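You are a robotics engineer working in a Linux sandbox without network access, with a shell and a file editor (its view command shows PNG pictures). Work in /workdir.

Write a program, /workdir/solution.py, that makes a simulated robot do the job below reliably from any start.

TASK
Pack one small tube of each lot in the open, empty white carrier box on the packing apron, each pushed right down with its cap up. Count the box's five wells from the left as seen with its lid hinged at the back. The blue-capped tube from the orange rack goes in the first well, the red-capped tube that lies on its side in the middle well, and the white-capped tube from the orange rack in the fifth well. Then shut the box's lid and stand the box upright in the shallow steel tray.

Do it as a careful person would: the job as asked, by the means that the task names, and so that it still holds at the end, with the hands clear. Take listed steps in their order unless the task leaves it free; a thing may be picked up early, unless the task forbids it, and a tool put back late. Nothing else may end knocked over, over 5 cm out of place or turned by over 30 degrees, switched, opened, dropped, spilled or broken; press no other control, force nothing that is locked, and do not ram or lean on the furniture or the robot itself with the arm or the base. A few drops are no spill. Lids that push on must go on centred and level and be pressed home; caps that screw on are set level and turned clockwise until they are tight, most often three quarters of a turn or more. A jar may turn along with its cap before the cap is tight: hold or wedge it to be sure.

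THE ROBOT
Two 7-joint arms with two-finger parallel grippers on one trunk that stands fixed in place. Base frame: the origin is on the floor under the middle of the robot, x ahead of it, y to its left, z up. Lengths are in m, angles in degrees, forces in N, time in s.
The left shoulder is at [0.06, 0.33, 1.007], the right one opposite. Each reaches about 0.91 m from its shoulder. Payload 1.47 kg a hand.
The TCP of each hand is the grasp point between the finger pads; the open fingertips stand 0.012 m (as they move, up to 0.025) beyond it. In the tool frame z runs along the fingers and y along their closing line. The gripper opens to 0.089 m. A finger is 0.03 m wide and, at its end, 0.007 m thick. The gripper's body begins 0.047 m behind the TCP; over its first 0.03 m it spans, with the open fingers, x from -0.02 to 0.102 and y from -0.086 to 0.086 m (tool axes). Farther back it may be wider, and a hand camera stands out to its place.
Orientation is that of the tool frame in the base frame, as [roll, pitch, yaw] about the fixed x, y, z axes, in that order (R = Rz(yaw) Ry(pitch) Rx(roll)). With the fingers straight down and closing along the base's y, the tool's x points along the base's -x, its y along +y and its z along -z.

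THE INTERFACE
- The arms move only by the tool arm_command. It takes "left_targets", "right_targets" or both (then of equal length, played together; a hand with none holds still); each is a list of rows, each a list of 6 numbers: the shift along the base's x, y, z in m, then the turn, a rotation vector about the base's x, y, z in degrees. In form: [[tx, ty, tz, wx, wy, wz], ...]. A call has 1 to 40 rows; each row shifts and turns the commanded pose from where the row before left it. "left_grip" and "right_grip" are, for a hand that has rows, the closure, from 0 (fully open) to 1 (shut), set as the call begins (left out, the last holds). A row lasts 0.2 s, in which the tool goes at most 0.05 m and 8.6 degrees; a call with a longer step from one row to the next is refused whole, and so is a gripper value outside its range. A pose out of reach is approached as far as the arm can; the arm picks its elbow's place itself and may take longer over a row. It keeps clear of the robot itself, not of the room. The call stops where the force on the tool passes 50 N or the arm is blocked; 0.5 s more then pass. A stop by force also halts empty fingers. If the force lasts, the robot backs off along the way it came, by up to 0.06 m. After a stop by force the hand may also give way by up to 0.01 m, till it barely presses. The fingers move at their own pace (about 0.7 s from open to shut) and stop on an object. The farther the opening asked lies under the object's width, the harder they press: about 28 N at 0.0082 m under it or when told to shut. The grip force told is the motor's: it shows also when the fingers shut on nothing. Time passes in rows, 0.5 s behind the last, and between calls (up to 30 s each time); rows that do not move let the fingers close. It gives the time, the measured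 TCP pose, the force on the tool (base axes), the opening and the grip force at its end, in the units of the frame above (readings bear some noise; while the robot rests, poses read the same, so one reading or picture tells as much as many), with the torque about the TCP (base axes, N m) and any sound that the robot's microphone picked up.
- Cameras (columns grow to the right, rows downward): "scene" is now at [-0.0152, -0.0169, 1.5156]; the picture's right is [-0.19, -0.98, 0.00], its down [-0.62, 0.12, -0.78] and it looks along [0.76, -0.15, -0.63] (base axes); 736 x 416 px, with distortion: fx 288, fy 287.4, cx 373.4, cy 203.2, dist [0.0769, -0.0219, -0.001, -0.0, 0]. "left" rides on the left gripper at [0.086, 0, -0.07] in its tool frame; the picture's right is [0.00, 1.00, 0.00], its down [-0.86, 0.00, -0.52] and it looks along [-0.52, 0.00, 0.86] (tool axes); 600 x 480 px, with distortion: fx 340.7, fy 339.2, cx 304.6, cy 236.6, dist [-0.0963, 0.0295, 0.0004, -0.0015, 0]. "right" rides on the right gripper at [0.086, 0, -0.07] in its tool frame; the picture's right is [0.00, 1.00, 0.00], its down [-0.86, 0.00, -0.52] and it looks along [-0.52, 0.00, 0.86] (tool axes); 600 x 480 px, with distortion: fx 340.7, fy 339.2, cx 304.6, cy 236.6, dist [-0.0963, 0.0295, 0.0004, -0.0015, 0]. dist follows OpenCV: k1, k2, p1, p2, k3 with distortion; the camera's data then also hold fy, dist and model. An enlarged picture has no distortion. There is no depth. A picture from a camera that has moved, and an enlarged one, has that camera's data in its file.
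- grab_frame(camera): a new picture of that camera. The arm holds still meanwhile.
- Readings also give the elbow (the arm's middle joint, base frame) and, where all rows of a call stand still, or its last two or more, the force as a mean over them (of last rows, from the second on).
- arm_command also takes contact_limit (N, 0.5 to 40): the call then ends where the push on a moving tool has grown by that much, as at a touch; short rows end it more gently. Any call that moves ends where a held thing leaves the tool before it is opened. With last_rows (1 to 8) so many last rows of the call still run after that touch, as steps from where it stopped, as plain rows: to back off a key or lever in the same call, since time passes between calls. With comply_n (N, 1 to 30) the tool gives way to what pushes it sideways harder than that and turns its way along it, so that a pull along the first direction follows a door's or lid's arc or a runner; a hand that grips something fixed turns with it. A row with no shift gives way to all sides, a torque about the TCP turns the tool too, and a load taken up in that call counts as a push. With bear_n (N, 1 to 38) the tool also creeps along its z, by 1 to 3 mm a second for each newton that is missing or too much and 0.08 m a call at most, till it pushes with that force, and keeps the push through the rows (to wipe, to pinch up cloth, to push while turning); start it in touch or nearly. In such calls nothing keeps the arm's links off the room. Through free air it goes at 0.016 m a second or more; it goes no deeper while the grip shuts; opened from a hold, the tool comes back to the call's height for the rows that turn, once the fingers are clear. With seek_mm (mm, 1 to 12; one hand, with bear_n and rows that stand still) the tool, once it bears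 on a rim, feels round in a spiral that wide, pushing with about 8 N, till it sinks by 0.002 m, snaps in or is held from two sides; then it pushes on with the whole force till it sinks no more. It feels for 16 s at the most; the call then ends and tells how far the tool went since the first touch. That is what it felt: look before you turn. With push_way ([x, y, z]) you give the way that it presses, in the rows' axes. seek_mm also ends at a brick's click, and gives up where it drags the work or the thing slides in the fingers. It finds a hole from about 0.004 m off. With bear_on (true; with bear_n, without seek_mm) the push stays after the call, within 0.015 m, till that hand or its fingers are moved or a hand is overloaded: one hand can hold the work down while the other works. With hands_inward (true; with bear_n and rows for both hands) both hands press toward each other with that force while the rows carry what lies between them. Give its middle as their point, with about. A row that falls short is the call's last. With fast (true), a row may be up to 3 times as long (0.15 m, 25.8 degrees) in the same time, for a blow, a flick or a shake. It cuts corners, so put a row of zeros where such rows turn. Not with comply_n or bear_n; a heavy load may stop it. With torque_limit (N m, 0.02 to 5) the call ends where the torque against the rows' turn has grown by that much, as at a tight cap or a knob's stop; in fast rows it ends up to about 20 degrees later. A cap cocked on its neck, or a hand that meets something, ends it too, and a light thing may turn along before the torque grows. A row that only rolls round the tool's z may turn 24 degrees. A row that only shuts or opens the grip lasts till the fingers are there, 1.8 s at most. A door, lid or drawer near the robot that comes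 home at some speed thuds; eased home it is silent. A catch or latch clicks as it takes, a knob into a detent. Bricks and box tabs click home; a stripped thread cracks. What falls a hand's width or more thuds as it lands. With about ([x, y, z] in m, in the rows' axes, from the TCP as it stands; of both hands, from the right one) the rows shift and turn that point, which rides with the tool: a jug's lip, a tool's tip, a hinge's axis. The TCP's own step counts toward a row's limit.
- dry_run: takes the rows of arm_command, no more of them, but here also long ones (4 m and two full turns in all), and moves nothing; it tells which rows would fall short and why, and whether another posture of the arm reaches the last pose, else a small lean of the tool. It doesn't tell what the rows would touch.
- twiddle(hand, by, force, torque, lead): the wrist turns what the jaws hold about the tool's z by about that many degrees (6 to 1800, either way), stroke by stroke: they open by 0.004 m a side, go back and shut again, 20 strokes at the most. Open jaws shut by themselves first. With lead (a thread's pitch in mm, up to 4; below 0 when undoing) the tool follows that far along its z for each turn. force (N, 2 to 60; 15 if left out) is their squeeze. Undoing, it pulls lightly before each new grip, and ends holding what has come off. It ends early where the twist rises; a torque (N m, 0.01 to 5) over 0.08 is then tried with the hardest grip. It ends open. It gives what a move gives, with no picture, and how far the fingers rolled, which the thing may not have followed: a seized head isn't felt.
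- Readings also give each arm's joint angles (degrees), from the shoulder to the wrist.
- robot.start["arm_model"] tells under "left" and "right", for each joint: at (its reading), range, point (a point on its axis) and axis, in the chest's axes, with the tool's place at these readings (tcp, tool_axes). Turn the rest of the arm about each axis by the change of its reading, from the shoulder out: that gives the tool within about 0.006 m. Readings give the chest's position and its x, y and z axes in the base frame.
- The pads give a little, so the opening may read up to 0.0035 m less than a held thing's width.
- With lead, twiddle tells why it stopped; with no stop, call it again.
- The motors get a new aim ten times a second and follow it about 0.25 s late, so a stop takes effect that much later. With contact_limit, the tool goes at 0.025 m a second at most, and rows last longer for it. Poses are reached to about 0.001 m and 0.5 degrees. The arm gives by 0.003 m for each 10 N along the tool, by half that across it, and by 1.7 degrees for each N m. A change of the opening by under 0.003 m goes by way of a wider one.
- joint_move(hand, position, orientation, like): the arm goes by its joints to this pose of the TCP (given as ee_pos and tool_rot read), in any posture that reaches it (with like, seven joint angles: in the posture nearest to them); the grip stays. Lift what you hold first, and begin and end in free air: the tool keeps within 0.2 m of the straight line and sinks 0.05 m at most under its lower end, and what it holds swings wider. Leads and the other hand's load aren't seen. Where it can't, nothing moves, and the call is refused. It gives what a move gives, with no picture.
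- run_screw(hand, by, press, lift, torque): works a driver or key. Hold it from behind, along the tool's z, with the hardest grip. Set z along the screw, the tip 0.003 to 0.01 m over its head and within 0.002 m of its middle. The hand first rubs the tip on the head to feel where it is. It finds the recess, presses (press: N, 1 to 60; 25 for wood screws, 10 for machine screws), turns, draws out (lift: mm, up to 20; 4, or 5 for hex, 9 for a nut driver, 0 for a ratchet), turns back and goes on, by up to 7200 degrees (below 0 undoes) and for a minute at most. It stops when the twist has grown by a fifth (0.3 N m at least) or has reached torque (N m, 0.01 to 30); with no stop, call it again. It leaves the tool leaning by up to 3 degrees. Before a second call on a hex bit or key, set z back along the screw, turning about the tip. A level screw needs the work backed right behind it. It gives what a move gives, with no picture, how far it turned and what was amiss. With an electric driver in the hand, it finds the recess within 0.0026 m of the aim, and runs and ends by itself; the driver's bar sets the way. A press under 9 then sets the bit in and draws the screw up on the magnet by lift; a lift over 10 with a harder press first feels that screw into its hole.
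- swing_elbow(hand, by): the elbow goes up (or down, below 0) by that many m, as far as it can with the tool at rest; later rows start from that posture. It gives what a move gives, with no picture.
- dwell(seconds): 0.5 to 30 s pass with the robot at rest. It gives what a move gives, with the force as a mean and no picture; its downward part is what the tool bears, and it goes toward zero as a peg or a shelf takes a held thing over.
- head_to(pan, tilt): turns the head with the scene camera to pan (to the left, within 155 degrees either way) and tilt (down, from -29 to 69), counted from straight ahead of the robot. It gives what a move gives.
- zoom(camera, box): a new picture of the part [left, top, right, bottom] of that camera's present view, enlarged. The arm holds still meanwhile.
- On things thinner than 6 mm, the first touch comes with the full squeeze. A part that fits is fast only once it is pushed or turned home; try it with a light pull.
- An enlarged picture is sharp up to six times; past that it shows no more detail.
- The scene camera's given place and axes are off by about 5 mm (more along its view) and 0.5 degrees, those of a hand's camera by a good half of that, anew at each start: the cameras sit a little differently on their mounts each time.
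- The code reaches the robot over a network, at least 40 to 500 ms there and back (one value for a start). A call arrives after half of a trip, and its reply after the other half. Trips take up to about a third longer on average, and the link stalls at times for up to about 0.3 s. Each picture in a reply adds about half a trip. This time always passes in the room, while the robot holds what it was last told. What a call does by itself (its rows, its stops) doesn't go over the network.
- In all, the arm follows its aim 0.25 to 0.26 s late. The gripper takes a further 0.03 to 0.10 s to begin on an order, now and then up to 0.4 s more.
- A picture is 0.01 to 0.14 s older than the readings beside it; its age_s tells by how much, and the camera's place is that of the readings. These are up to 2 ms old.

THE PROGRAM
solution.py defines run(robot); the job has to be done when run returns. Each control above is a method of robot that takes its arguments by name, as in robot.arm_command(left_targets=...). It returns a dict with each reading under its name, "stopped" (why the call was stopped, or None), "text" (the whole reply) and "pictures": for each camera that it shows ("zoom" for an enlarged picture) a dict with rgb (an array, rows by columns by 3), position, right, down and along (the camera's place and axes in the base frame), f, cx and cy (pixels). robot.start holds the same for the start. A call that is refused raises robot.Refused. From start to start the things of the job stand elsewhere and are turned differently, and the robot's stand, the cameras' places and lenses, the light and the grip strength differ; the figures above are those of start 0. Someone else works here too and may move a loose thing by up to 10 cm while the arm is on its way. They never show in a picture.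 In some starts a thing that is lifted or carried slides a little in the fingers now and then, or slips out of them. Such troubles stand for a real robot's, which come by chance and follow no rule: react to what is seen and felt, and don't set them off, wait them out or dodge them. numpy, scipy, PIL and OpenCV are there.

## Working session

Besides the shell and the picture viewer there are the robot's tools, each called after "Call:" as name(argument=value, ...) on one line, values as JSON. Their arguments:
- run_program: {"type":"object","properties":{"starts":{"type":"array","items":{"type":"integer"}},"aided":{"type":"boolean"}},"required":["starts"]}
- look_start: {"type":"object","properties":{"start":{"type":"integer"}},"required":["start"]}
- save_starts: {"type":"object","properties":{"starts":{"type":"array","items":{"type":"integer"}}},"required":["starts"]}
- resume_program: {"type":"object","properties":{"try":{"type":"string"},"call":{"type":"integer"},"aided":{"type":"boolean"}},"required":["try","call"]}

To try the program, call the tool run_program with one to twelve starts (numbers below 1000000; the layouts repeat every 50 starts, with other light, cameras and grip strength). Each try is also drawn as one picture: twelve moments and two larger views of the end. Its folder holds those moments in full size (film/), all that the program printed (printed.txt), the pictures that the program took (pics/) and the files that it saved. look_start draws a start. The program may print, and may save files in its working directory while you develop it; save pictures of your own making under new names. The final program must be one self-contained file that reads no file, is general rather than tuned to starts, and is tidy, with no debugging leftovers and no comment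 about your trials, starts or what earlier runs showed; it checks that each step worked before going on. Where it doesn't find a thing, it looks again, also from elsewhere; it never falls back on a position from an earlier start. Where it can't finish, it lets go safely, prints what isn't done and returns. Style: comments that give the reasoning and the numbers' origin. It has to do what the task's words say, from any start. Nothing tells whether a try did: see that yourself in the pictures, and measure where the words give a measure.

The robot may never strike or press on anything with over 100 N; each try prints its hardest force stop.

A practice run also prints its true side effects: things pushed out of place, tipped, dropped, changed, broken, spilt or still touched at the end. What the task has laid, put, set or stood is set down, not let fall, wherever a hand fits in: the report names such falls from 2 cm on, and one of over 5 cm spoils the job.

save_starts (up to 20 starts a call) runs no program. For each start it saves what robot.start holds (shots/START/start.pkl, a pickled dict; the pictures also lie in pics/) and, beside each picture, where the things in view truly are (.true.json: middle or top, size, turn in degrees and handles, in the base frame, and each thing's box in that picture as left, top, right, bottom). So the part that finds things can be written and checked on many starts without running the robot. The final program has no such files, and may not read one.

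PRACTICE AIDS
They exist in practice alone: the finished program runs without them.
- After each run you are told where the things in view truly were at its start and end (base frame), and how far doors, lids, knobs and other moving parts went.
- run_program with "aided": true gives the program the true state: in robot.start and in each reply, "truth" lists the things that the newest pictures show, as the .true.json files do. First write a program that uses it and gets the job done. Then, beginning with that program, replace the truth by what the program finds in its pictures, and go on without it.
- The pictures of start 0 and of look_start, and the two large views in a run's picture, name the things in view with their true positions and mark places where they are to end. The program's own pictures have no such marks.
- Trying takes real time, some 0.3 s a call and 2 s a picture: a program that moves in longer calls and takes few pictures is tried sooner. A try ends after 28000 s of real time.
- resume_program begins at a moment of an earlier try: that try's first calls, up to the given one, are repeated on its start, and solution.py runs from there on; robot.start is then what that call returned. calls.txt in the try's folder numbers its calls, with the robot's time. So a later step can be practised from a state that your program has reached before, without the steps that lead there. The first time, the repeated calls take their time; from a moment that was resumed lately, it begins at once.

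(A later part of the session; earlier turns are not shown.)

View /workdir/runs/011_start0/film.png

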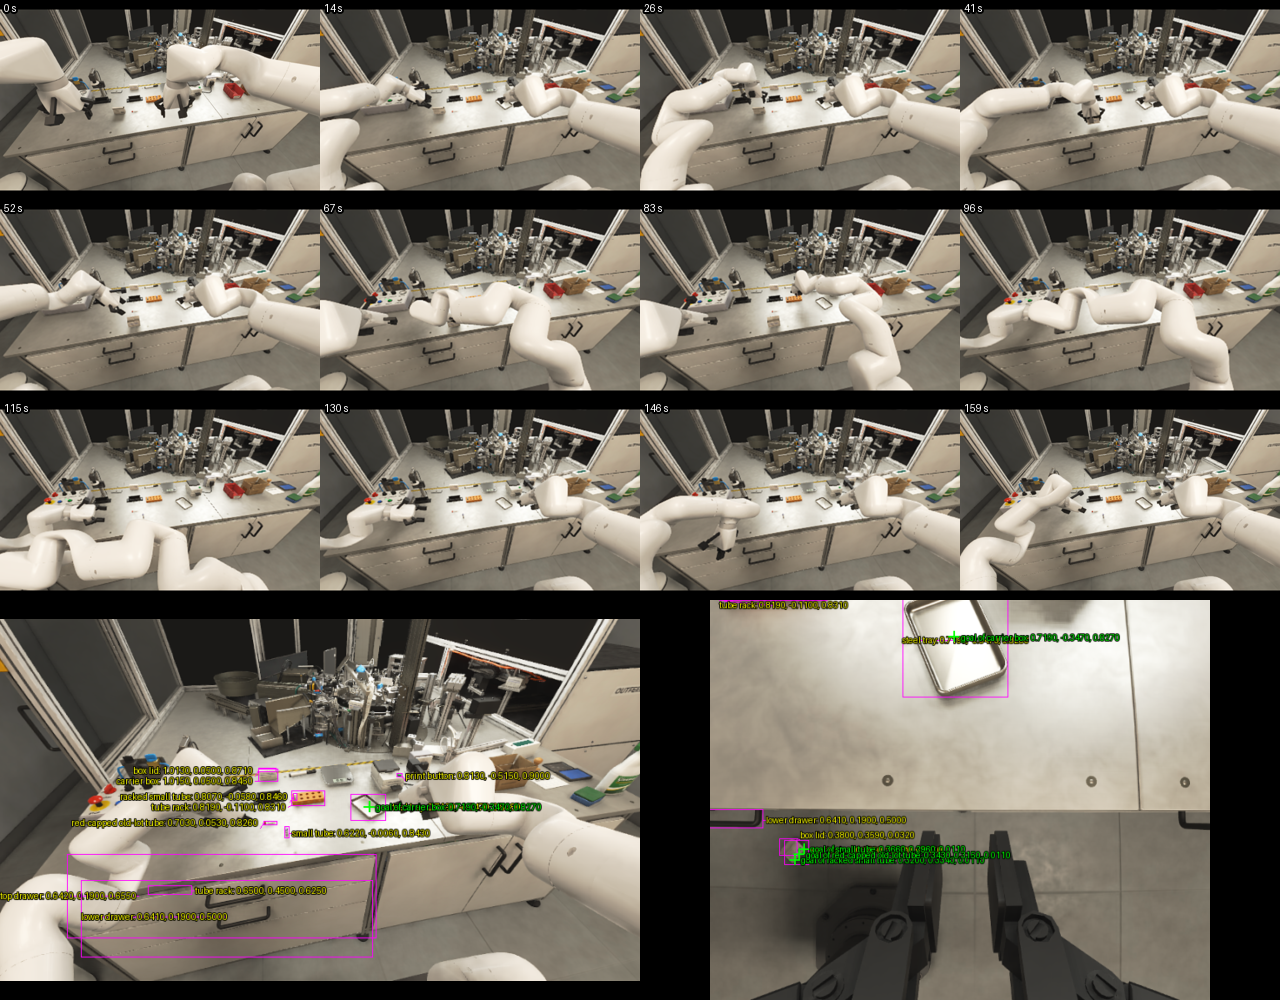

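```bash
cd /workdir && python3 -c "
import pickle,numpy as np
L=pickle.load(open('runs/011_start0/log.pkl','rb'))
for t in L[17]['rep']['truth']: print(t)
s=pickle.load(open('shots/0/start.pkl','rb'))
print([ (j['range']) for j in s['arm_model']['left']['joints']] if 'joints' in s['arm_model']['left'] else s['arm_model']['left'])
"; cat summ.py; python3 summ.py | cut -c1-220; cat dev/kin.py
```

```text
{'name': 'small tube', 'centre': [0.807, -0.136, 0.846], 'size': [0.013, 0.013, 0.047], 'yaw': -90.0, 'tilt': 0, 'foot_top_z': [0.823, 0.87]}
{'name': 'first well of the carrier box in dial pocket 4', 'top': [0.572, 0.091, 0.822], 'size': [0.012, 0.012], 'yaw': -89.0}
{'name': 'racked small tube', 'centre': [0.807, -0.058, 0.846], 'size': [0.013, 0.013, 0.047], 'yaw': -90.0, 'tilt': 0, 'foot_top_z': [0.823, 0.87]}
{'name': 'last well of the carrier box in dial pocket 4', 'top': [0.572, 0.031, 0.822], 'size': [0.012, 0.012], 'yaw': -89.0}
{'name': 'red-capped old-lot tube', 'centre': [0.703, 0.053, 0.826], 'size': [0.013, 0.013, 0.047], 'yaw': 0.0, 'tilt': 88, 'foot_top_z': [0.817, 0.834]}
{'name': 'middle well of the carrier box in dial pocket 4', 'top': [0.572, 0.061, 0.822], 'size': [0.012, 0.012], 'yaw': -89.0}
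{'name': 'box lid', 'centre': [0.589, 0.061, 0.883], 'handles': [[0.594, 0.061, 0.89]], 'moves': 'turns', 'axis': [-0.01, 1.0, 0.0], 'pivot': [0.583, 0.061, 0.871], 'now': 120.1, 'shut_open': [0.0, 115.0]}
{'name': 'carrier box', 'centre': [0.572, 0.061, 0.845], 'size': [0.08, 0.022, 0.051], 'yaw': -89.0, 'tilt': 0, 'foot_top_z': [0.82, 0.871]}
{'name': 'steel tray', 'centre': [0.719, -0.347, 0.828], 'size': [0.13, 0.09, 0.016], 'yaw': -158.0, 'tilt': 0, 'foot_top_z': [0.82, 0.836]}
{'name': 'top drawer', 'centre': [0.642, 0.19, 0.655], 'handles': [[0.484, 0.19, 0.695]], 'moves': 'slides', 'axis': [-1.0, 0.0, 0.0], 'now': 0.0, 'shut_open': [0.0, 0.34]}
{'name': 'tube rack', 'centre': [0.82, -0.11, 0.831], 'size': [0.136, 0.058, 0.022], 'yaw': -90.0, 'tilt': 0, 'foot_top_z': [0.82, 0.842]}
{'at': [86.28, -42.34, -43.38, 110.03, -28.3, 101.9, -134.97], 'range': [[-175.0, 175.0], [-116.0, 118.0], [-175.0, 175.0], [-3.0, 181.0], [-175.0, 175.0], [-95.0, 178.0], [-175.0, 175.0]], 'point': [[0.06, 0.33, 0.0], [0.06, 0.33, 0.0], [0.0472, 0.5269, 0.2166], [0.085, 0.5011, 0.2423], [0.3378, 0.3, 0.3799], [0.3378, 0.3, 0.3799], [0.3917, 0.2463, 0.283]], 'axis': [[0.0, 0.0, -1.0], [0.9979, 0.0649, 0.0], [0.0437, -0.6722, -0.7391], [0.6924, 0.5537, -0.4626], [-0.6916, 0.692, -0.2069], [0.7071, 0.7071, 0.0014], [-0.0015, -0.0004, 1.0]], 'slides': [False, False, False, False, False, False, False], 'tcp': [0.3919, 0.2464, 0.1332], 'tool_axes': [[-1.0, -0.0006, -0.0015], [-0.0006, 1.0, 0.0004], [0.0015, 0.0004, -1.0]]}
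import json,glob,sys,pickle
for s in sorted(int(x.split('/')[1]) for x in glob.glob('shots/*')):
    T={}
    for f in glob.glob(f'shots/{s}/pics/*.true.json'):
        for t in json.load(open(f))['things']: T[t['name']]=t
    d=pickle.load(open(f'shots/{s}/start.pkl','rb'))
    print('---',s,d['left_ee_pos'],d['right_ee_pos'],d['chest position'],d['head pan, tilt'], d['pictures']['left']['f'], d['pictures']['scene']['f'])
    for k in sorted(T):
        t=T[k]
        if 'well' in k and 'first' not in k: continue
        print('   ',k[:22].ljust(22),{a:b for a,b in t.items() if a not in('name','box','moves','handles','shut_open')})
--- 0 [0.3921, 0.2463, 1.1402] [0.3625, -0.148, 1.1149] [-0.0, -0.0, 1.007] [-11.0, 38.9] 340.7 288.0
    box lid                {'centre': [0.699, 0.166, 0.883], 'axis': [-0.1, -1.0, 0.0], 'pivot': [0.705, 0.165, 0.871], 'now': 120.0}
    carrier box            {'centre': [0.716, 0.164, 0.845], 'size': [0.08, 0.022, 0.051], 'yaw': 84.0, 'tilt': 0, 'foot_top_z': [0.82, 0.871]}
    first well of the carr {'top': [0.713, 0.134, 0.822], 'size': [0.012, 0.012], 'yaw': 84.0}
    racked small tube      {'centre': [0.807, -0.058, 0.846], 'size': [0.013, 0.013, 0.047], 'yaw': -90.0, 'tilt': 0, 'foot_top_z': [0.823, 0.87]}
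    red-capped old-lot tub {'centre': [0.703, 0.053, 0.826], 'size': [0.013, 0.013, 0.047], 'yaw': 0.0, 'tilt': 88, 'foot_top_z': [0.817, 0.834]}
    small tube             {'centre': [0.807, -0.136, 0.846], 'size': [0.013, 0.013, 0.047], 'yaw': -90.0, 'tilt': 0, 'foot_top_z': [0.823, 0.87]}
    steel tray             {'centre': [0.719, -0.347, 0.828], 'size': [0.13, 0.09, 0.016], 'yaw': -158.0, 'tilt': 0, 'foot_top_z': [0.82, 0.836]}
--- 1 [0.3636, 0.1448, 1.0875] [0.354, -0.1669, 1.1221] [0.0, 0.0, 1.007] [-21.7, 41.7] 340.7 348.9
    box lid                {'centre': [0.675, 0.114, 0.883], 'axis': [-1.0, 0.02, 0.0], 'pivot': [0.675, 0.108, 0.871], 'now': 120.0}
    carrier box            {'centre': [0.675, 0.097, 0.845], 'size': [0.08, 0.022, 0.051], 'yaw': -1.0, 'tilt': 0, 'foot_top_z': [0.82, 0.871]}
    first well of the carr {'top': [0.645, 0.098, 0.822], 'size': [0.012, 0.012], 'yaw': -1.0}
    racked small tube      {'centre': [0.757, -0.108, 0.846], 'size': [0.013, 0.013, 0.047], 'yaw': -90.0, 'tilt': 0, 'foot_top_z': [0.823, 0.87]}
    red-capped old-lot tub {'centre': [0.653, 0.003, 0.826], 'size': [0.013, 0.013, 0.047], 'yaw': 0.0, 'tilt': 88, 'foot_top_z': [0.817, 0.834]}
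    small tube             {'centre': [0.757, -0.186, 0.846], 'size': [0.013, 0.013, 0.047], 'yaw': -90.0, 'tilt': 0, 'foot_top_z': [0.823, 0.87]}
    steel tray             {'centre': [0.577, -0.357, 0.828], 'size': [0.13, 0.09, 0.016], 'yaw': -107.0, 'tilt': 0, 'foot_top_z': [0.82, 0.836]}
--- 2 [0.3468, 0.1822, 1.1507] [0.4238, -0.1862, 1.058] [-0.0002, -0.0001, 1.0069] [-7.3, 36.3] 340.7 259.5
    box lid                {'centre': [0.686, 0.111, 0.883], 'axis': [-0.55, -0.83, 0.0], 'pivot': [0.691, 0.108, 0.871], 'now': 120.0}
    carrier box            {'centre': [0.7, 0.102, 0.845], 'size': [0.08, 0.022, 0.051], 'yaw': 56.0, 'tilt': 0, 'foot_top_z': [0.82, 0.871]}
    first well of the carr {'top': [0.683, 0.077, 0.822], 'size': [0.012, 0.012], 'yaw': 56.0}
    racked small tube      {'centre': [0.807, -0.108, 0.846], 'size': [0.013, 0.013, 0.047], 'yaw': -90.0, 'tilt': 0, 'foot_top_z': [0.823, 0.87]}
    red-capped old-lot tub {'centre': [0.703, 0.003, 0.826], 'size': [0.013, 0.013, 0.047], 'yaw': 0.0, 'tilt': 88, 'foot_top_z': [0.817, 0.834]}
    small tube             {'centre': [0.807, -0.186, 0.846], 'size': [0.013, 0.013, 0.047], 'yaw': -90.0, 'tilt': 0, 'foot_top_z': [0.823, 0.87]}
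    steel tray             {'centre': [0.632, -0.402, 0.828], 'size': [0.13, 0.09, 0.016], 'yaw': 54.0, 'tilt': 0, 'foot_top_z': [0.82, 0.836]}
--- 3 [0.3822, 0.2608, 1.1277] [0.3853, -0.5637, 1.0848] [0.0, -0.0001, 1.0071] [8.3, 36.7] 340.7 265.9
    box lid                {'centre': [0.724, 0.207, 0.883], 'axis': [-0.99, -0.12, 0.0], 'pivot': [0.725, 0.201, 0.871], 'now': 120.0}
    carrier box            {'centre': [0.726, 0.19, 0.845], 'size': [0.08, 0.022, 0.051], 'yaw': 7.0, 'tilt': 0, 'foot_top_z': [0.82, 0.871]}
    first well of the carr {'top': [0.696, 0.186, 0.822], 'size': [0.012, 0.012], 'yaw': 7.0}
    racked small tube      {'centre': [0.807, -0.058, 0.846], 'size': [0.013, 0.013, 0.047], 'yaw': -90.0, 'tilt': 0, 'foot_top_z': [0.823, 0.87]}
    red-capped old-lot tub {'centre': [0.703, 0.053, 0.826], 'size': [0.013, 0.013, 0.047], 'yaw': 0.0, 'tilt': 88, 'foot_top_z': [0.817, 0.834]}
    small tube             {'centre': [0.807, -0.136, 0.846], 'size': [0.013, 0.013, 0.047], 'yaw': -90.0, 'tilt': 0, 'foot_top_z': [0.823, 0.87]}
    steel tray             {'centre': [0.624, -0.178, 0.828], 'size': [0.13, 0.09, 0.016], 'yaw': 51.0, 'tilt': 0, 'foot_top_z': [0.82, 0.836]}
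--- 4 [0.3438, 0.1874, 1.1547] [0.355, -0.6009, 1.1338] [-0.0001, -0.0001, 1.0069] [-3.8, 46.6] 340.7 295.3
    box lid                {'centre': [0.713, 0.09, 0.883], 'axis': [-0.95, -0.3, 0.0], 'pivot': [0.715, 0.084, 0.871], 'now': 120.0}
    carrier box            {'centre': [0.718, 0.074, 0.845], 'size': [0.08, 0.022, 0.051], 'yaw': 17.0, 'tilt': 0, 'foot_top_z': [0.82, 0.871]}
    first well of the carr {'top': [0.689, 0.065, 0.822], 'size': [0.012, 0.012], 'yaw': 17.0}
    racked small tube      {'centre': [0.807, -0.108, 0.846], 'size': [0.013, 0.013, 0.047], 'yaw': -90.0, 'tilt': 0, 'foot_top_z': [0.823, 0.87]}
    red-capped old-lot tub {'centre': [0.703, 0.003, 0.826], 'size': [0.013, 0.013, 0.047], 'yaw': 0.0, 'tilt': 88, 'foot_top_z': [0.817, 0.834]}
    small tube             {'centre': [0.807, -0.186, 0.846], 'size': [0.013, 0.013, 0.047], 'yaw': -90.0, 'tilt': 0, 'foot_top_z': [0.823, 0.87]}
    steel tray             {'centre': [0.567, -0.182, 0.828], 'size': [0.13, 0.09, 0.016], 'yaw': -81.0, 'tilt': 0, 'foot_top_z': [0.82, 0.836]}
--- 5 [0.3673, 0.1354, 1.1454] [0.4093, -0.2158, 1.0527] [0.0001, 0.0001, 1.0071] [0.9, 43.8] 340.7 261.1
    box lid                {'centre': [0.673, 0.093, 0.883], 'axis': [-0.75, -0.67, 0.0], 'pivot': [0.677, 0.088, 0.871], 'now': 120.0}
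    carrier box            {'centre': [0.684, 0.08, 0.845], 'size': [0.08, 0.022, 0.051], 'yaw': 42.0, 'tilt': 0, 'foot_top_z': [0.82, 0.871]}
    first well of the carr {'top': [0.662, 0.06, 0.822], 'size': [0.012, 0.012], 'yaw': 42.0}
    racked small tube      {'centre': [0.757, -0.158, 0.846], 'size': [0.013, 0.013, 0.047], 'yaw': -90.0, 'tilt': 0, 'foot_top_z': [0.823, 0.87]}
    red-capped old-lot tub {'centre': [0.653, -0.047, 0.826], 'size': [0.013, 0.013, 0.047], 'yaw': 0.0, 'tilt': 88, 'foot_top_z': [0.817, 0.834]}
    small tube             {'centre': [0.757, -0.236, 0.846], 'size': [0.013, 0.013, 0.047], 'yaw': -90.0, 'tilt': 0, 'foot_top_z': [0.823, 0.87]}
    steel tray             {'centre': [0.559, -0.09, 0.828], 'size': [0.13, 0.09, 0.016], 'yaw': 98.0, 'tilt': 0, 'foot_top_z': [0.82, 0.836]}
    tube rack              {'centre': [0.77, -0.21, 0.831], 'size': [0.136, 0.058, 0.022], 'yaw': -90.0, 'tilt': 0, 'foot_top_z': [0.82, 0.842]}
--- 6 [0.3531, 0.1694, 1.1285] [0.3431, -0.1887, 1.1129] [0.0, 0.0, 1.0071] [-21.8, 52.2] 340.7 304.5
    box lid                {'centre': [0.634, 0.062, 0.883], 'axis': [0.98, 0.18, 0.0], 'pivot': [0.633, 0.068, 0.871], 'now': 120.0}
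    carrier box            {'centre': [0.631, 0.079, 0.845], 'size': [0.08, 0.022, 0.051], 'yaw': -170.0, 'tilt': 0, 'foot_top_z': [0.82, 0.871]}
    first well of the carr {'top': [0.661, 0.084, 0.822], 'size': [0.012, 0.012], 'yaw': -170.0}
    racked small tube      {'centre': [0.757, -0.108, 0.846], 'size': [0.013, 0.013, 0.047], 'yaw': -90.0, 'tilt': 0, 'foot_top_z': [0.823, 0.87]}
    red-capped old-lot tub {'centre': [0.653, 0.003, 0.826], 'size': [0.013, 0.013, 0.047], 'yaw': 0.0, 'tilt': 88, 'foot_top_z': [0.817, 0.834]}
    small tube             {'centre': [0.757, -0.186, 0.846], 'size': [0.013, 0.013, 0.047], 'yaw': -90.0, 'tilt': 0, 'foot_top_z': [0.823, 0.87]}
    steel tray             {'centre': [0.589, -0.33, 0.828], 'size': [0.13, 0.09, 0.016], 'yaw': 162.0, 'tilt': 0, 'foot_top_z': [0.82, 0.836]}
--- 7 [0.3527, 0.1701, 1.0996] [0.3596, -0.1553, 1.0906] [-0.0, 0.0001, 1.0069] [-4.9, 31.6] 340.7 291.3
    box lid                {'centre': [0.724, 0.134, 0.883], 'axis': [-0.95, -0.31, 0.0], 'pivot': [0.726, 0.128, 0.871], 'now': 120.0}
    carrier box            {'centre': [0.729, 0.118, 0.845], 'size': [0.08, 0.022, 0.051], 'yaw': 18.0, 'tilt': 0, 'foot_top_z': [0.82, 0.871]}
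    first well of the carr {'top': [0.7, 0.109, 0.822], 'size': [0.012, 0.012], 'yaw': 18.0}
    racked small tube      {'centre': [0.807, -0.058, 0.846], 'size': [0.013, 0.013, 0.047], 'yaw': -90.0, 'tilt': 0, 'foot_top_z': [0.823, 0.87]}
    red-capped old-lot tub {'centre': [0.703, 0.053, 0.826], 'size': [0.013, 0.013, 0.047], 'yaw': 0.0, 'tilt': 88, 'foot_top_z': [0.817, 0.834]}
    small tube             {'centre': [0.807, -0.136, 0.846], 'size': [0.013, 0.013, 0.047], 'yaw': -90.0, 'tilt': 0, 'foot_top_z': [0.823, 0.87]}
    steel tray             {'centre': [0.732, -0.267, 0.828], 'size': [0.13, 0.09, 0.016], 'yaw': 159.0, 'tilt': 0, 'foot_top_z': [0.82, 0.836]}
--- 8 [0.377, 0.1058, 1.0764] [0.3343, -0.6217, 1.0801] [-0.0001, -0.0, 1.0071] [-22.0, 35.5] 340.7 260.6
    box lid                {'centre': [0.664, 0.025, 0.883], 'axis': [0.99, -0.17, 0.0], 'pivot': [0.665, 0.031, 0.871], 'now': 120.0}
    carrier box            {'centre': [0.667, 0.042, 0.845], 'size': [0.08, 0.022, 0.051], 'yaw': 170.0, 'tilt': 0, 'foot_top_z': [0.82, 0.871]}
    first well of the carr {'top': [0.697, 0.037, 0.822], 'size': [0.012, 0.012], 'yaw': 170.0}
    racked small tube      {'centre': [0.757, -0.158, 0.846], 'size': [0.013, 0.013, 0.047], 'yaw': -90.0, 'tilt': 0, 'foot_top_z': [0.823, 0.87]}
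    red-capped old-lot tub {'centre': [0.653, -0.047, 0.826], 'size': [0.013, 0.013, 0.047], 'yaw': 0.0, 'tilt': 88, 'foot_top_z': [0.817, 0.834]}
    small tube             {'centre': [0.757, -0.236, 0.846], 'size': [0.013, 0.013, 0.047], 'yaw': -90.0, 'tilt': 0, 'foot_top_z': [0.823, 0.87]}
    steel tray             {'centre': [0.538, -0.33, 0.828], 'size': [0.13, 0.09, 0.016], 'yaw': 30.0, 'tilt': 0, 'foot_top_z': [0.82, 0.836]}
--- 9 [0.416, 0.2032, 1.075] [0.4477, -0.6706, 1.0558] [0.0002, 0.0001, 1.007] [-8.8, 43.6] 340.7 309.0
    box lid                {'centre': [0.685, 0.121, 0.883], 'axis': [-0.44, 0.9, 0.0], 'pivot': [0.68, 0.119, 0.871], 'now': 120.0}
    carrier box            {'centre': [0.67, 0.114, 0.845], 'size': [0.08, 0.022, 0.051], 'yaw': -64.0, 'tilt': 0, 'foot_top_z': [0.82, 0.871]}
    first well of the carr {'top': [0.657, 0.141, 0.822], 'size': [0.012, 0.012], 'yaw': -64.0}
    label printer          {'centre': [0.801, -0.535, 0.857], 'size': [0.1, 0.168, 0.075], 'yaw': -90.0, 'tilt': 0, 'foot_top_z': [0.82, 0.895]}
    label printer cord     {'centre': [0.795, -0.673, 0.831], 'corners': [[0.843, -0.724, 0.83], [0.785, -0.585, 0.832], [0.785, -0.585, 0.832], [0.834, -0.727, 0.828]], 'top_z': 0.843}
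    label printer plug     {'centre': [0.852, -0.728, 0.872], 'size': [0.036, 0.04, 0.043], 'yaw': -90.0, 'tilt': 89, 'foot_top_z': [0.852, 0.893]}
    print button           {'centre': [0.763, -0.565, 0.9], 'axis': [0.0, 0.0, -1.0], 'now': -0.0}
    printer lid            {'centre': [0.841, -0.535, 0.902], 'axis': [0.0, 1.0, 0.0], 'pivot': [0.885, -0.535, 0.896], 'now': -0.0}
    racked small tube      {'centre': [0.757, -0.108, 0.846], 'size': [0.013, 0.013, 0.047], 'yaw': -90.0, 'tilt': 0, 'foot_top_z': [0.823, 0.87]}
    red-capped old-lot tub {'centre': [0.653, 0.003, 0.826], 'size': [0.013, 0.013, 0.047], 'yaw': 0.0, 'tilt': 88, 'foot_top_z': [0.817, 0.834]}
    reject bin             {'centre': [0.715, -0.86, 0.855], 'size': [0.1, 0.14, 0.07], 'yaw': -94.0, 'tilt': 0, 'foot_top_z': [0.82, 0.89]}
    shipping carton left f {'centre': [0.712, -0.969, 0.904], 'axis': [-1.0, -0.03, 0.0], 'pivot': [0.712, -0.972, 0.88], 'now': 7.0}
    small tube             {'centre': [0.757, -0.186, 0.846], 'size': [0.013, 0.013, 0.047], 'yaw': -90.0, 'tilt': 0, 'foot_top_z': [0.823, 0.87]}
    steel tray             {'centre': [0.547, -0.297, 0.828], 'size': [0.13, 0.09, 0.016], 'yaw': 93.0, 'tilt': 0, 'foot_top_z': [0.82, 0.836]}
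--- 10 [0.4291, 0.1732, 1.0621] [0.4123, -0.21, 1.057] [0.0001, 0.0, 1.0068] [7.6, 43.8] 340.7 246.8
    box lid                {'centre': [0.641, 0.116, 0.883], 'axis': [-0.68, 0.74, 0.0], 'pivot': [0.636, 0.112, 0.871], 'now': 120.0}
    carrier box            {'centre': [0.628, 0.105, 0.845], 'size': [0.08, 0.022, 0.051], 'yaw': -47.0, 'tilt': 0, 'foot_top_z': [0.82, 0.871]}
    first well of the carr {'top': [0.608, 0.127, 0.822], 'size': [0.012, 0.012], 'yaw': -47.0}
    racked small tube      {'centre': [0.757, -0.108, 0.846], 'size': [0.013, 0.013, 0.047], 'yaw': -90.0, 'tilt': 0, 'foot_top_z': [0.823, 0.87]}
    red-capped old-lot tub {'centre': [0.653, 0.003, 0.826], 'size': [0.013, 0.013, 0.047], 'yaw': 0.0, 'tilt': 88, 'foot_top_z': [0.817, 0.834]}
    small tube             {'centre': [0.757, -0.186, 0.846], 'size': [0.013, 0.013, 0.047], 'yaw': -90.0, 'tilt': 0, 'foot_top_z': [0.823, 0.87]}
    steel tray             {'centre': [0.614, -0.362, 0.828], 'size': [0.13, 0.09, 0.016], 'yaw': -130.0, 'tilt': 0, 'foot_top_z': [0.82, 0.836]}
    top drawer             {'centre': [0.592, 0.14, 0.655], 'axis': [-1.0, 0.0, 0.0], 'now': 0.0}
    tube rack              {'centre': [0.77, -0.16, 0.831], 'size': [0.136, 0.058, 0.022], 'yaw': -90.0, 'tilt': 0, 'foot_top_z': [0.82, 0.842]}
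--- 11 [0.3762, 0.1087, 1.1348] [0.3462, -0.61, 1.1134] [0.0001, -0.0001, 1.0068] [13.0, 49.2] 340.7 266.0
    box lid                {'centre': [0.639, 0.058, 0.883], 'axis': [-0.74, -0.68, 0.0], 'pivot': [0.644, 0.054, 0.871], 'now': 120.0}
    carrier box            {'centre': [0.651, 0.046, 0.845], 'size': [0.08, 0.022, 0.051], 'yaw': 43.0, 'tilt': 0, 'foot_top_z': [0.82, 0.871]}
    first well of the carr {'top': [0.629, 0.026, 0.822], 'size': [0.012, 0.012], 'yaw': 43.0}
    racked small tube      {'centre': [0.757, -0.158, 0.846], 'size': [0.013, 0.013, 0.047], 'yaw': -90.0, 'tilt': 0, 'foot_top_z': [0.823, 0.87]}
    red-capped old-lot tub {'centre': [0.653, -0.047, 0.826], 'size': [0.013, 0.013, 0.047], 'yaw': 0.0, 'tilt': 88, 'foot_top_z': [0.817, 0.834]}
    small tube             {'centre': [0.757, -0.236, 0.846], 'size': [0.013, 0.013, 0.047], 'yaw': -90.0, 'tilt': 0, 'foot_top_z': [0.823, 0.87]}
    steel tray             {'centre': [0.502, -0.067, 0.828], 'size': [0.13, 0.09, 0.016], 'yaw': 89.0, 'tilt': 0, 'foot_top_z': [0.82, 0.836]}
--- 12 [0.3628, 0.1477, 1.149] [0.4645, -0.6507, 1.1384] [-0.0001, 0.0001, 1.0069] [16.3, 52.5] 340.7 261.9
    box lid                {'centre': [0.659, 0.114, 0.883], 'axis': [0.55, -0.84, 0.0], 'pivot': [0.664, 0.117, 0.871], 'now': 120.0}
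    carrier box            {'centre': [0.673, 0.123, 0.845], 'size': [0.08, 0.022, 0.051], 'yaw': 123.0, 'tilt': 0, 'foot_top_z': [0.82, 0.871]}
    first well of the carr {'top': [0.689, 0.098, 0.822], 'size': [0.012, 0.012], 'yaw': 123.0}
    print button           {'centre': [0.763, -0.565, 0.9], 'axis': [0.0, 0.0, -1.0], 'now': -0.0}
    racked small tube      {'centre': [0.757, -0.108, 0.846], 'size': [0.013, 0.013, 0.047], 'yaw': -90.0, 'tilt': 0, 'foot_top_z': [0.823, 0.87]}
    red-capped old-lot tub {'centre': [0.653, 0.003, 0.826], 'size': [0.013, 0.013, 0.047], 'yaw': 0.0, 'tilt': 88, 'foot_top_z': [0.817, 0.834]}
    reject bin             {'centre': [0.715, -0.86, 0.855], 'size': [0.1, 0.14, 0.07], 'yaw': -94.0, 'tilt': 0, 'foot_top_z': [0.82, 0.89]}
    small tube             {'centre': [0.757, -0.186, 0.846], 'size': [0.013, 0.013, 0.047], 'yaw': -90.0, 'tilt': 0, 'foot_top_z': [0.823, 0.87]}
    steel tray             {'centre': [0.528, 0.027, 0.828], 'size': [0.13, 0.09, 0.016], 'yaw': 162.0, 'tilt': 0, 'foot_top_z': [0.82, 0.836]}
--- 13 [0.4143, 0.2066, 1.0595] [0.4548, -0.6624, 1.0779] [-0.0, 0.0001, 1.0069] [-3.6, 51.7] 340.7 345.5
    box lid                {'centre': [0.673, 0.11, 0.883], 'axis': [0.88, -0.47, 0.0], 'pivot': [0.676, 0.115, 0.871], 'now': 120.0}
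    carrier box            {'centre': [0.681, 0.125, 0.845], 'size': [0.08, 0.022, 0.051], 'yaw': 152.0, 'tilt': 0, 'foot_top_z': [0.82, 0.871]}
    first well of the carr {'top': [0.708, 0.111, 0.822], 'size': [0.012, 0.012], 'yaw': 152.0}
    label printer cord     {'centre': [0.795, -0.623, 0.831], 'corners': [[0.843, -0.674, 0.83], [0.785, -0.535, 0.832], [0.785, -0.535, 0.832], [0.834, -0.677, 0.828]], 'top_z': 0.843}
    label printer plug     {'centre': [0.852, -0.678, 0.872], 'size': [0.036, 0.04, 0.043], 'yaw': -90.0, 'tilt': 89, 'foot_top_z': [0.852, 0.893]}
    print button           {'centre': [0.763, -0.515, 0.9], 'axis': [0.0, 0.0, -1.0], 'now': -0.0}
    racked small tube      {'centre': [0.757, -0.058, 0.846], 'size': [0.013, 0.013, 0.047], 'yaw': -90.0, 'tilt': 0, 'foot_top_z': [0.823, 0.87]}
    red-capped old-lot tub {'centre': [0.653, 0.053, 0.826], 'size': [0.013, 0.013, 0.047], 'yaw': 0.0, 'tilt': 88, 'foot_top_z': [0.817, 0.834]}
    reject bin             {'centre': [0.715, -0.81, 0.855], 'size': [0.1, 0.14, 0.07], 'yaw': -94.0, 'tilt': 0, 'foot_top_z': [0.82, 0.89]}
    shipping carton front  {'centre': [0.664, -0.997, 0.909], 'axis': [0.03, -1.0, 0.0], 'pivot': [0.667, -0.997, 0.885], 'now': 6.0}
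    shipping carton left f {'centre': [0.712, -0.919, 0.904], 'axis': [-1.0, -0.03, 0.0], 'pivot': [0.712, -0.922, 0.88], 'now': 7.0}
    small tube             {'centre': [0.757, -0.136, 0.846], 'size': [0.013, 0.013, 0.047], 'yaw': -90.0, 'tilt': 0, 'foot_top_z': [0.823, 0.87]}
    steel tray             {'centre': [0.572, -0.349, 0.828], 'size': [0.13, 0.09, 0.016], 'yaw': -176.0, 'tilt': 0, 'foot_top_z': [0.82, 0.836]}
    top drawer             {'centre': [0.592, 0.19, 0.655], 'axis': [-1.0, 0.0, 0.0], 'now': 0.0}
--- 14 [0.4163, 0.2024, 1.0629] [0.4136, -0.2073, 1.0651] [0.0001, 0.0, 1.007] [6.2, 36.6] 340.7 326.7
    box lid                {'centre': [0.658, 0.082, 0.883], 'axis': [0.65, 0.76, 0.0], 'pivot': [0.653, 0.086, 0.871], 'now': 120.0}
    carrier box            {'centre': [0.645, 0.093, 0.845], 'size': [0.08, 0.022, 0.051], 'yaw': -130.0, 'tilt': 0, 'foot_top_z': [0.82, 0.871]}
    check button           {'centre': [0.796, 0.348, 0.895], 'axis': [0.0, 0.0, -1.0], 'now': -0.0}
    first well of the carr {'top': [0.664, 0.116, 0.822], 'size': [0.012, 0.012], 'yaw': -130.0}
    racked small tube      {'centre': [0.757, -0.158, 0.846], 'size': [0.013, 0.013, 0.047], 'yaw': -90.0, 'tilt': 0, 'foot_top_z': [0.823, 0.87]}
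    red-capped old-lot tub {'centre': [0.653, -0.047, 0.826], 'size': [0.013, 0.013, 0.047], 'yaw': 0.0, 'tilt': 88, 'foot_top_z': [0.817, 0.834]}
    small tube             {'centre': [0.757, -0.236, 0.846], 'size': [0.013, 0.013, 0.047], 'yaw': -90.0, 'tilt': 0, 'foot_top_z': [0.823, 0.87]}
    steel tray             {'centre': [0.687, -0.429, 0.828], 'size': [0.13, 0.09, 0.016], 'yaw': -80.0, 'tilt': 0, 'foot_top_z': [0.82, 0.836]}
    tube rack              {'centre': [0.77, -0.21, 0.831], 'size': [0.136, 0.058, 0.022], 'yaw': -90.0, 'tilt': 0, 'foot_top_z': [0.82, 0.842]}
--- 15 [0.3526, 0.1706, 1.1373] [0.3492, -0.6071, 1.0766] [-0.0002, 0.0001, 1.0069] [-21.3, 39.9] 340.7 318.0
    box lid                {'centre': [0.663, 0.1, 0.883], 'axis': [-0.54, 0.84, 0.0], 'pivot': [0.658, 0.097, 0.871], 'now': 120.0}
    carrier box            {'centre': [0.649, 0.091, 0.845], 'size': [0.08, 0.022, 0.051], 'yaw': -57.0, 'tilt': 0, 'foot_top_z': [0.82, 0.871]}
    first well of the carr {'top': [0.633, 0.116, 0.822], 'size': [0.012, 0.012], 'yaw': -57.0}
    racked small tube      {'centre': [0.757, -0.158, 0.846], 'size': [0.013, 0.013, 0.047], 'yaw': -90.0, 'tilt': 0, 'foot_top_z': [0.823, 0.87]}
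    red-capped old-lot tub {'centre': [0.653, -0.047, 0.826], 'size': [0.013, 0.013, 0.047], 'yaw': 0.0, 'tilt': 88, 'foot_top_z': [0.817, 0.834]}
    small tube             {'centre': [0.757, -0.236, 0.846], 'size': [0.013, 0.013, 0.047], 'yaw': -90.0, 'tilt': 0, 'foot_top_z': [0.823, 0.87]}
    steel tray             {'centre': [0.522, -0.303, 0.828], 'size': [0.13, 0.09, 0.016], 'yaw': 102.0, 'tilt': 0, 'foot_top_z': [0.82, 0.836]}
--- 16 [0.4207, 0.1928, 1.0604] [0.3634, -0.5914, 1.119] [-0.0, -0.0, 1.0069] [-9.7, 35.8] 340.7 296.3
    box lid                {'centre': [0.623, 0.133, 0.883], 'axis': [0.15, 0.99, 0.0], 'pivot': [0.617, 0.134, 0.871], 'now': 120.0}
    carrier box            {'centre': [0.606, 0.136, 0.845], 'size': [0.08, 0.022, 0.051], 'yaw': -99.0, 'tilt': 0, 'foot_top_z': [0.82, 0.871]}
    first well of the carr {'top': [0.611, 0.166, 0.822], 'size': [0.012, 0.012], 'yaw': -99.0}
    print button           {'centre': [0.713, -0.565, 0.9], 'axis': [0.0, 0.0, -1.0], 'now': -0.0}
    racked small tube      {'centre': [0.707, -0.108, 0.846], 'size': [0.013, 0.013, 0.047], 'yaw': -90.0, 'tilt': 0, 'foot_top_z': [0.823, 0.87]}
    red-capped old-lot tub {'centre': [0.603, 0.003, 0.826], 'size': [0.013, 0.013, 0.047], 'yaw': 0.0, 'tilt': 88, 'foot_top_z': [0.817, 0.834]}
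    small tube             {'centre': [0.707, -0.186, 0.846], 'size': [0.013, 0.013, 0.047], 'yaw': -90.0, 'tilt': 0, 'foot_top_z': [0.823, 0.87]}
    steel tray             {'centre': [0.545, -0.398, 0.828], 'size': [0.13, 0.09, 0.016], 'yaw': 125.0, 'tilt': 0, 'foot_top_z': [0.82, 0.836]}
    top drawer             {'centre': [0.542, 0.14, 0.655], 'axis': [-1.0, 0.0, 0.0], 'now': 0.0}
--- 17 [0.3958, 0.2399, 1.0753] [0.3668, -0.1374, 1.0944] [0.0, -0.0001, 1.0071] [1.7, 49.4] 340.7 315.8
    box lid                {'centre': [0.654, 0.136, 0.883], 'axis': [-0.87, -0.5, 0.0], 'pivot': [0.657, 0.131, 0.871], 'now': 120.0}
    carrier box            {'centre': [0.662, 0.121, 0.845], 'size': [0.08, 0.022, 0.051], 'yaw': 30.0, 'tilt': 0, 'foot_top_z': [0.82, 0.871]}
    first well of the carr {'top': [0.636, 0.106, 0.822], 'size': [0.012, 0.012], 'yaw': 30.0}
    racked small tube      {'centre': [0.757, -0.058, 0.846], 'size': [0.013, 0.013, 0.047], 'yaw': -90.0, 'tilt': 0, 'foot_top_z': [0.823, 0.87]}
    red-capped old-lot tub {'centre': [0.653, 0.053, 0.826], 'size': [0.013, 0.013, 0.047], 'yaw': 0.0, 'tilt': 88, 'foot_top_z': [0.817, 0.834]}
    small tube             {'centre': [0.757, -0.136, 0.846], 'size': [0.013, 0.013, 0.047], 'yaw': -90.0, 'tilt': 0, 'foot_top_z': [0.823, 0.87]}
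    steel tray             {'centre': [0.59, -0.084, 0.828], 'size': [0.13, 0.09, 0.016], 'yaw': -27.0, 'tilt': 0, 'foot_top_z': [0.82, 0.836]}
--- 18 [0.3425, 0.1898, 1.151] [0.3584, -0.5971, 1.13] [0.0001, -0.0002, 1.007] [-0.5, 37.3] 340.7 326.1
    box lid                {'centre': [0.643, 0.099, 0.883], 'axis': [-0.31, 0.95, 0.0], 'pivot': [0.637, 0.097, 0.871], 'now': 120.0}
    carrier box            {'centre': [0.627, 0.094, 0.845], 'size': [0.08, 0.022, 0.051], 'yaw': -72.0, 'tilt': 0, 'foot_top_z': [0.82, 0.871]}
    first well of the carr {'top': [0.618, 0.122, 0.822], 'size': [0.012, 0.012], 'yaw': -72.0}
    racked small tube      {'centre': [0.757, -0.108, 0.846], 'size': [0.013, 0.013, 0.047], 'yaw': -90.0, 'tilt': 0, 'foot_top_z': [0.823, 0.87]}
    red-capped old-lot tub {'centre': [0.653, 0.003, 0.826], 'size': [0.013, 0.013, 0.047], 'yaw': 0.0, 'tilt': 88, 'foot_top_z': [0.817, 0.834]}
    small tube             {'centre': [0.757, -0.186, 0.846], 'size': [0.013, 0.013, 0.047], 'yaw': -90.0, 'tilt': 0, 'foot_top_z': [0.823, 0.87]}
    steel tray             {'centre': [0.631, -0.226, 0.828], 'size': [0.13, 0.09, 0.016], 'yaw': -61.0, 'tilt': 0, 'foot_top_z': [0.82, 0.836]}
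--- 19 [0.3711, 0.1251, 1.0907] [0.3485, -0.6077, 1.0966] [-0.0003, 0.0, 1.0069] [-7.6, 50.4] 340.7 342.6
    box lid                {'centre': [0.625, 0.092, 0.883], 'axis': [0.42, 0.91, 0.0], 'pivot': [0.62, 0.094, 0.871], 'now': 120.0}
    carrier box            {'centre': [0.61, 0.099, 0.845], 'size': [0.08, 0.022, 0.051], 'yaw': -115.0, 'tilt': 0, 'foot_top_z': [0.82, 0.871]}
    first well of the carr {'top': [0.623, 0.126, 0.822], 'size': [0.012, 0.012], 'yaw': -115.0}
    print button           {'centre': [0.713, -0.615, 0.9], 'axis': [0.0, 0.0, -1.0], 'now': -0.0}
    racked small tube      {'centre': [0.707, -0.158, 0.846], 'size': [0.013, 0.013, 0.047], 'yaw': -90.0, 'tilt': 0, 'foot_top_z': [0.823, 0.87]}
    red-capped old-lot tub {'centre': [0.603, -0.047, 0.826], 'size': [0.013, 0.013, 0.047], 'yaw': 0.0, 'tilt': 88, 'foot_top_z': [0.817, 0.834]}
    small tube             {'centre': [0.707, -0.236, 0.846], 'size': [0.013, 0.013, 0.047], 'yaw': -90.0, 'tilt': 0, 'foot_top_z': [0.823, 0.87]}
    steel tray             {'centre': [0.499, -0.358, 0.828], 'size': [0.13, 0.09, 0.016], 'yaw': 27.0, 'tilt': 0, 'foot_top_z': [0.82, 0.836]}
import numpy as np, pickle
from scipy.spatial.transform import Rotation as Rot
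from scipy.optimize import least_squares
class Kin:
    def __init__(s, m, chest=(0,0,1.007)):
        s.q0=np.radians(m['at']); s.lim=np.radians(m['range'])
        s.P=np.array(m['point'])+chest; s.A=np.array(m['axis']); s.A/=np.linalg.norm(s.A,axis=1)[:,None]
        s.tcp=np.array(m['tcp'])+chest; s.Rt=Rot.from_matrix(np.array(m['tool_axes']).T).as_matrix()
    def fk(s,q,full=False):
        R=np.eye(3); t=np.zeros(3); pts=[]; axs=[]
        Ri=Rot.from_rotvec(s.A*(q-s.q0)[:,None]).as_matrix()
        for i in range(7):
            pts.append(R@s.P[i]+t); axs.append(R@s.A[i])
            t=t+R@(s.P[i]-Ri[i]@s.P[i]); R=R@Ri[i]
        if full: return R@s.tcp+t,R@s.Rt,np.array(pts),np.array(axs)
        return R@s.tcp+t,R@s.Rt
    def ik(s,p,R,q,it=80):
        q=q.copy()
        for _ in range(it):
            pp,RR,pts,axs=s.fk(q,True)
            e=np.r_[p-pp,0.3*Rot.from_matrix(R@RR.T).as_rotvec()]
            if np.linalg.norm(e)<2e-4: return q,True
            J=np.vstack([np.cross(axs,pp-pts).T,0.3*axs.T])
            dq=J.T@np.linalg.solve(J@J.T+1e-4*np.eye(6),e)
            dq*=min(1,0.3/np.abs(dq).max())
            q=np.clip(q+dq,s.lim[:,0],s.lim[:,1])
        return q,False
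if __name__=='__main__':
    d=pickle.load(open('shots/0/start.pkl','rb'))
    np.set_printoptions(precision=4,suppress=True)
    for h in('left','right'):
        k=Kin(d['arm_model'][h])
        p,R,pts,axs=k.fk(np.zeros(7),True); print(h,p,R,pts,axs,sep='\n')
        print(np.linalg.norm(np.diff(pts,axis=0),axis=1))
    k=Kin(d['arm_model']['left']); print(k.fk(np.radians([166.6, -53.8, -118.0, 54.6, -45.4, 91.9, -147.3])))
    for q4 in range(0,60,5):
        p,R,pts,axs=k.fk(np.radians([0,0,0,q4,0,0,0]),True); print(q4,np.linalg.norm(pts[4]-pts[0]))
```

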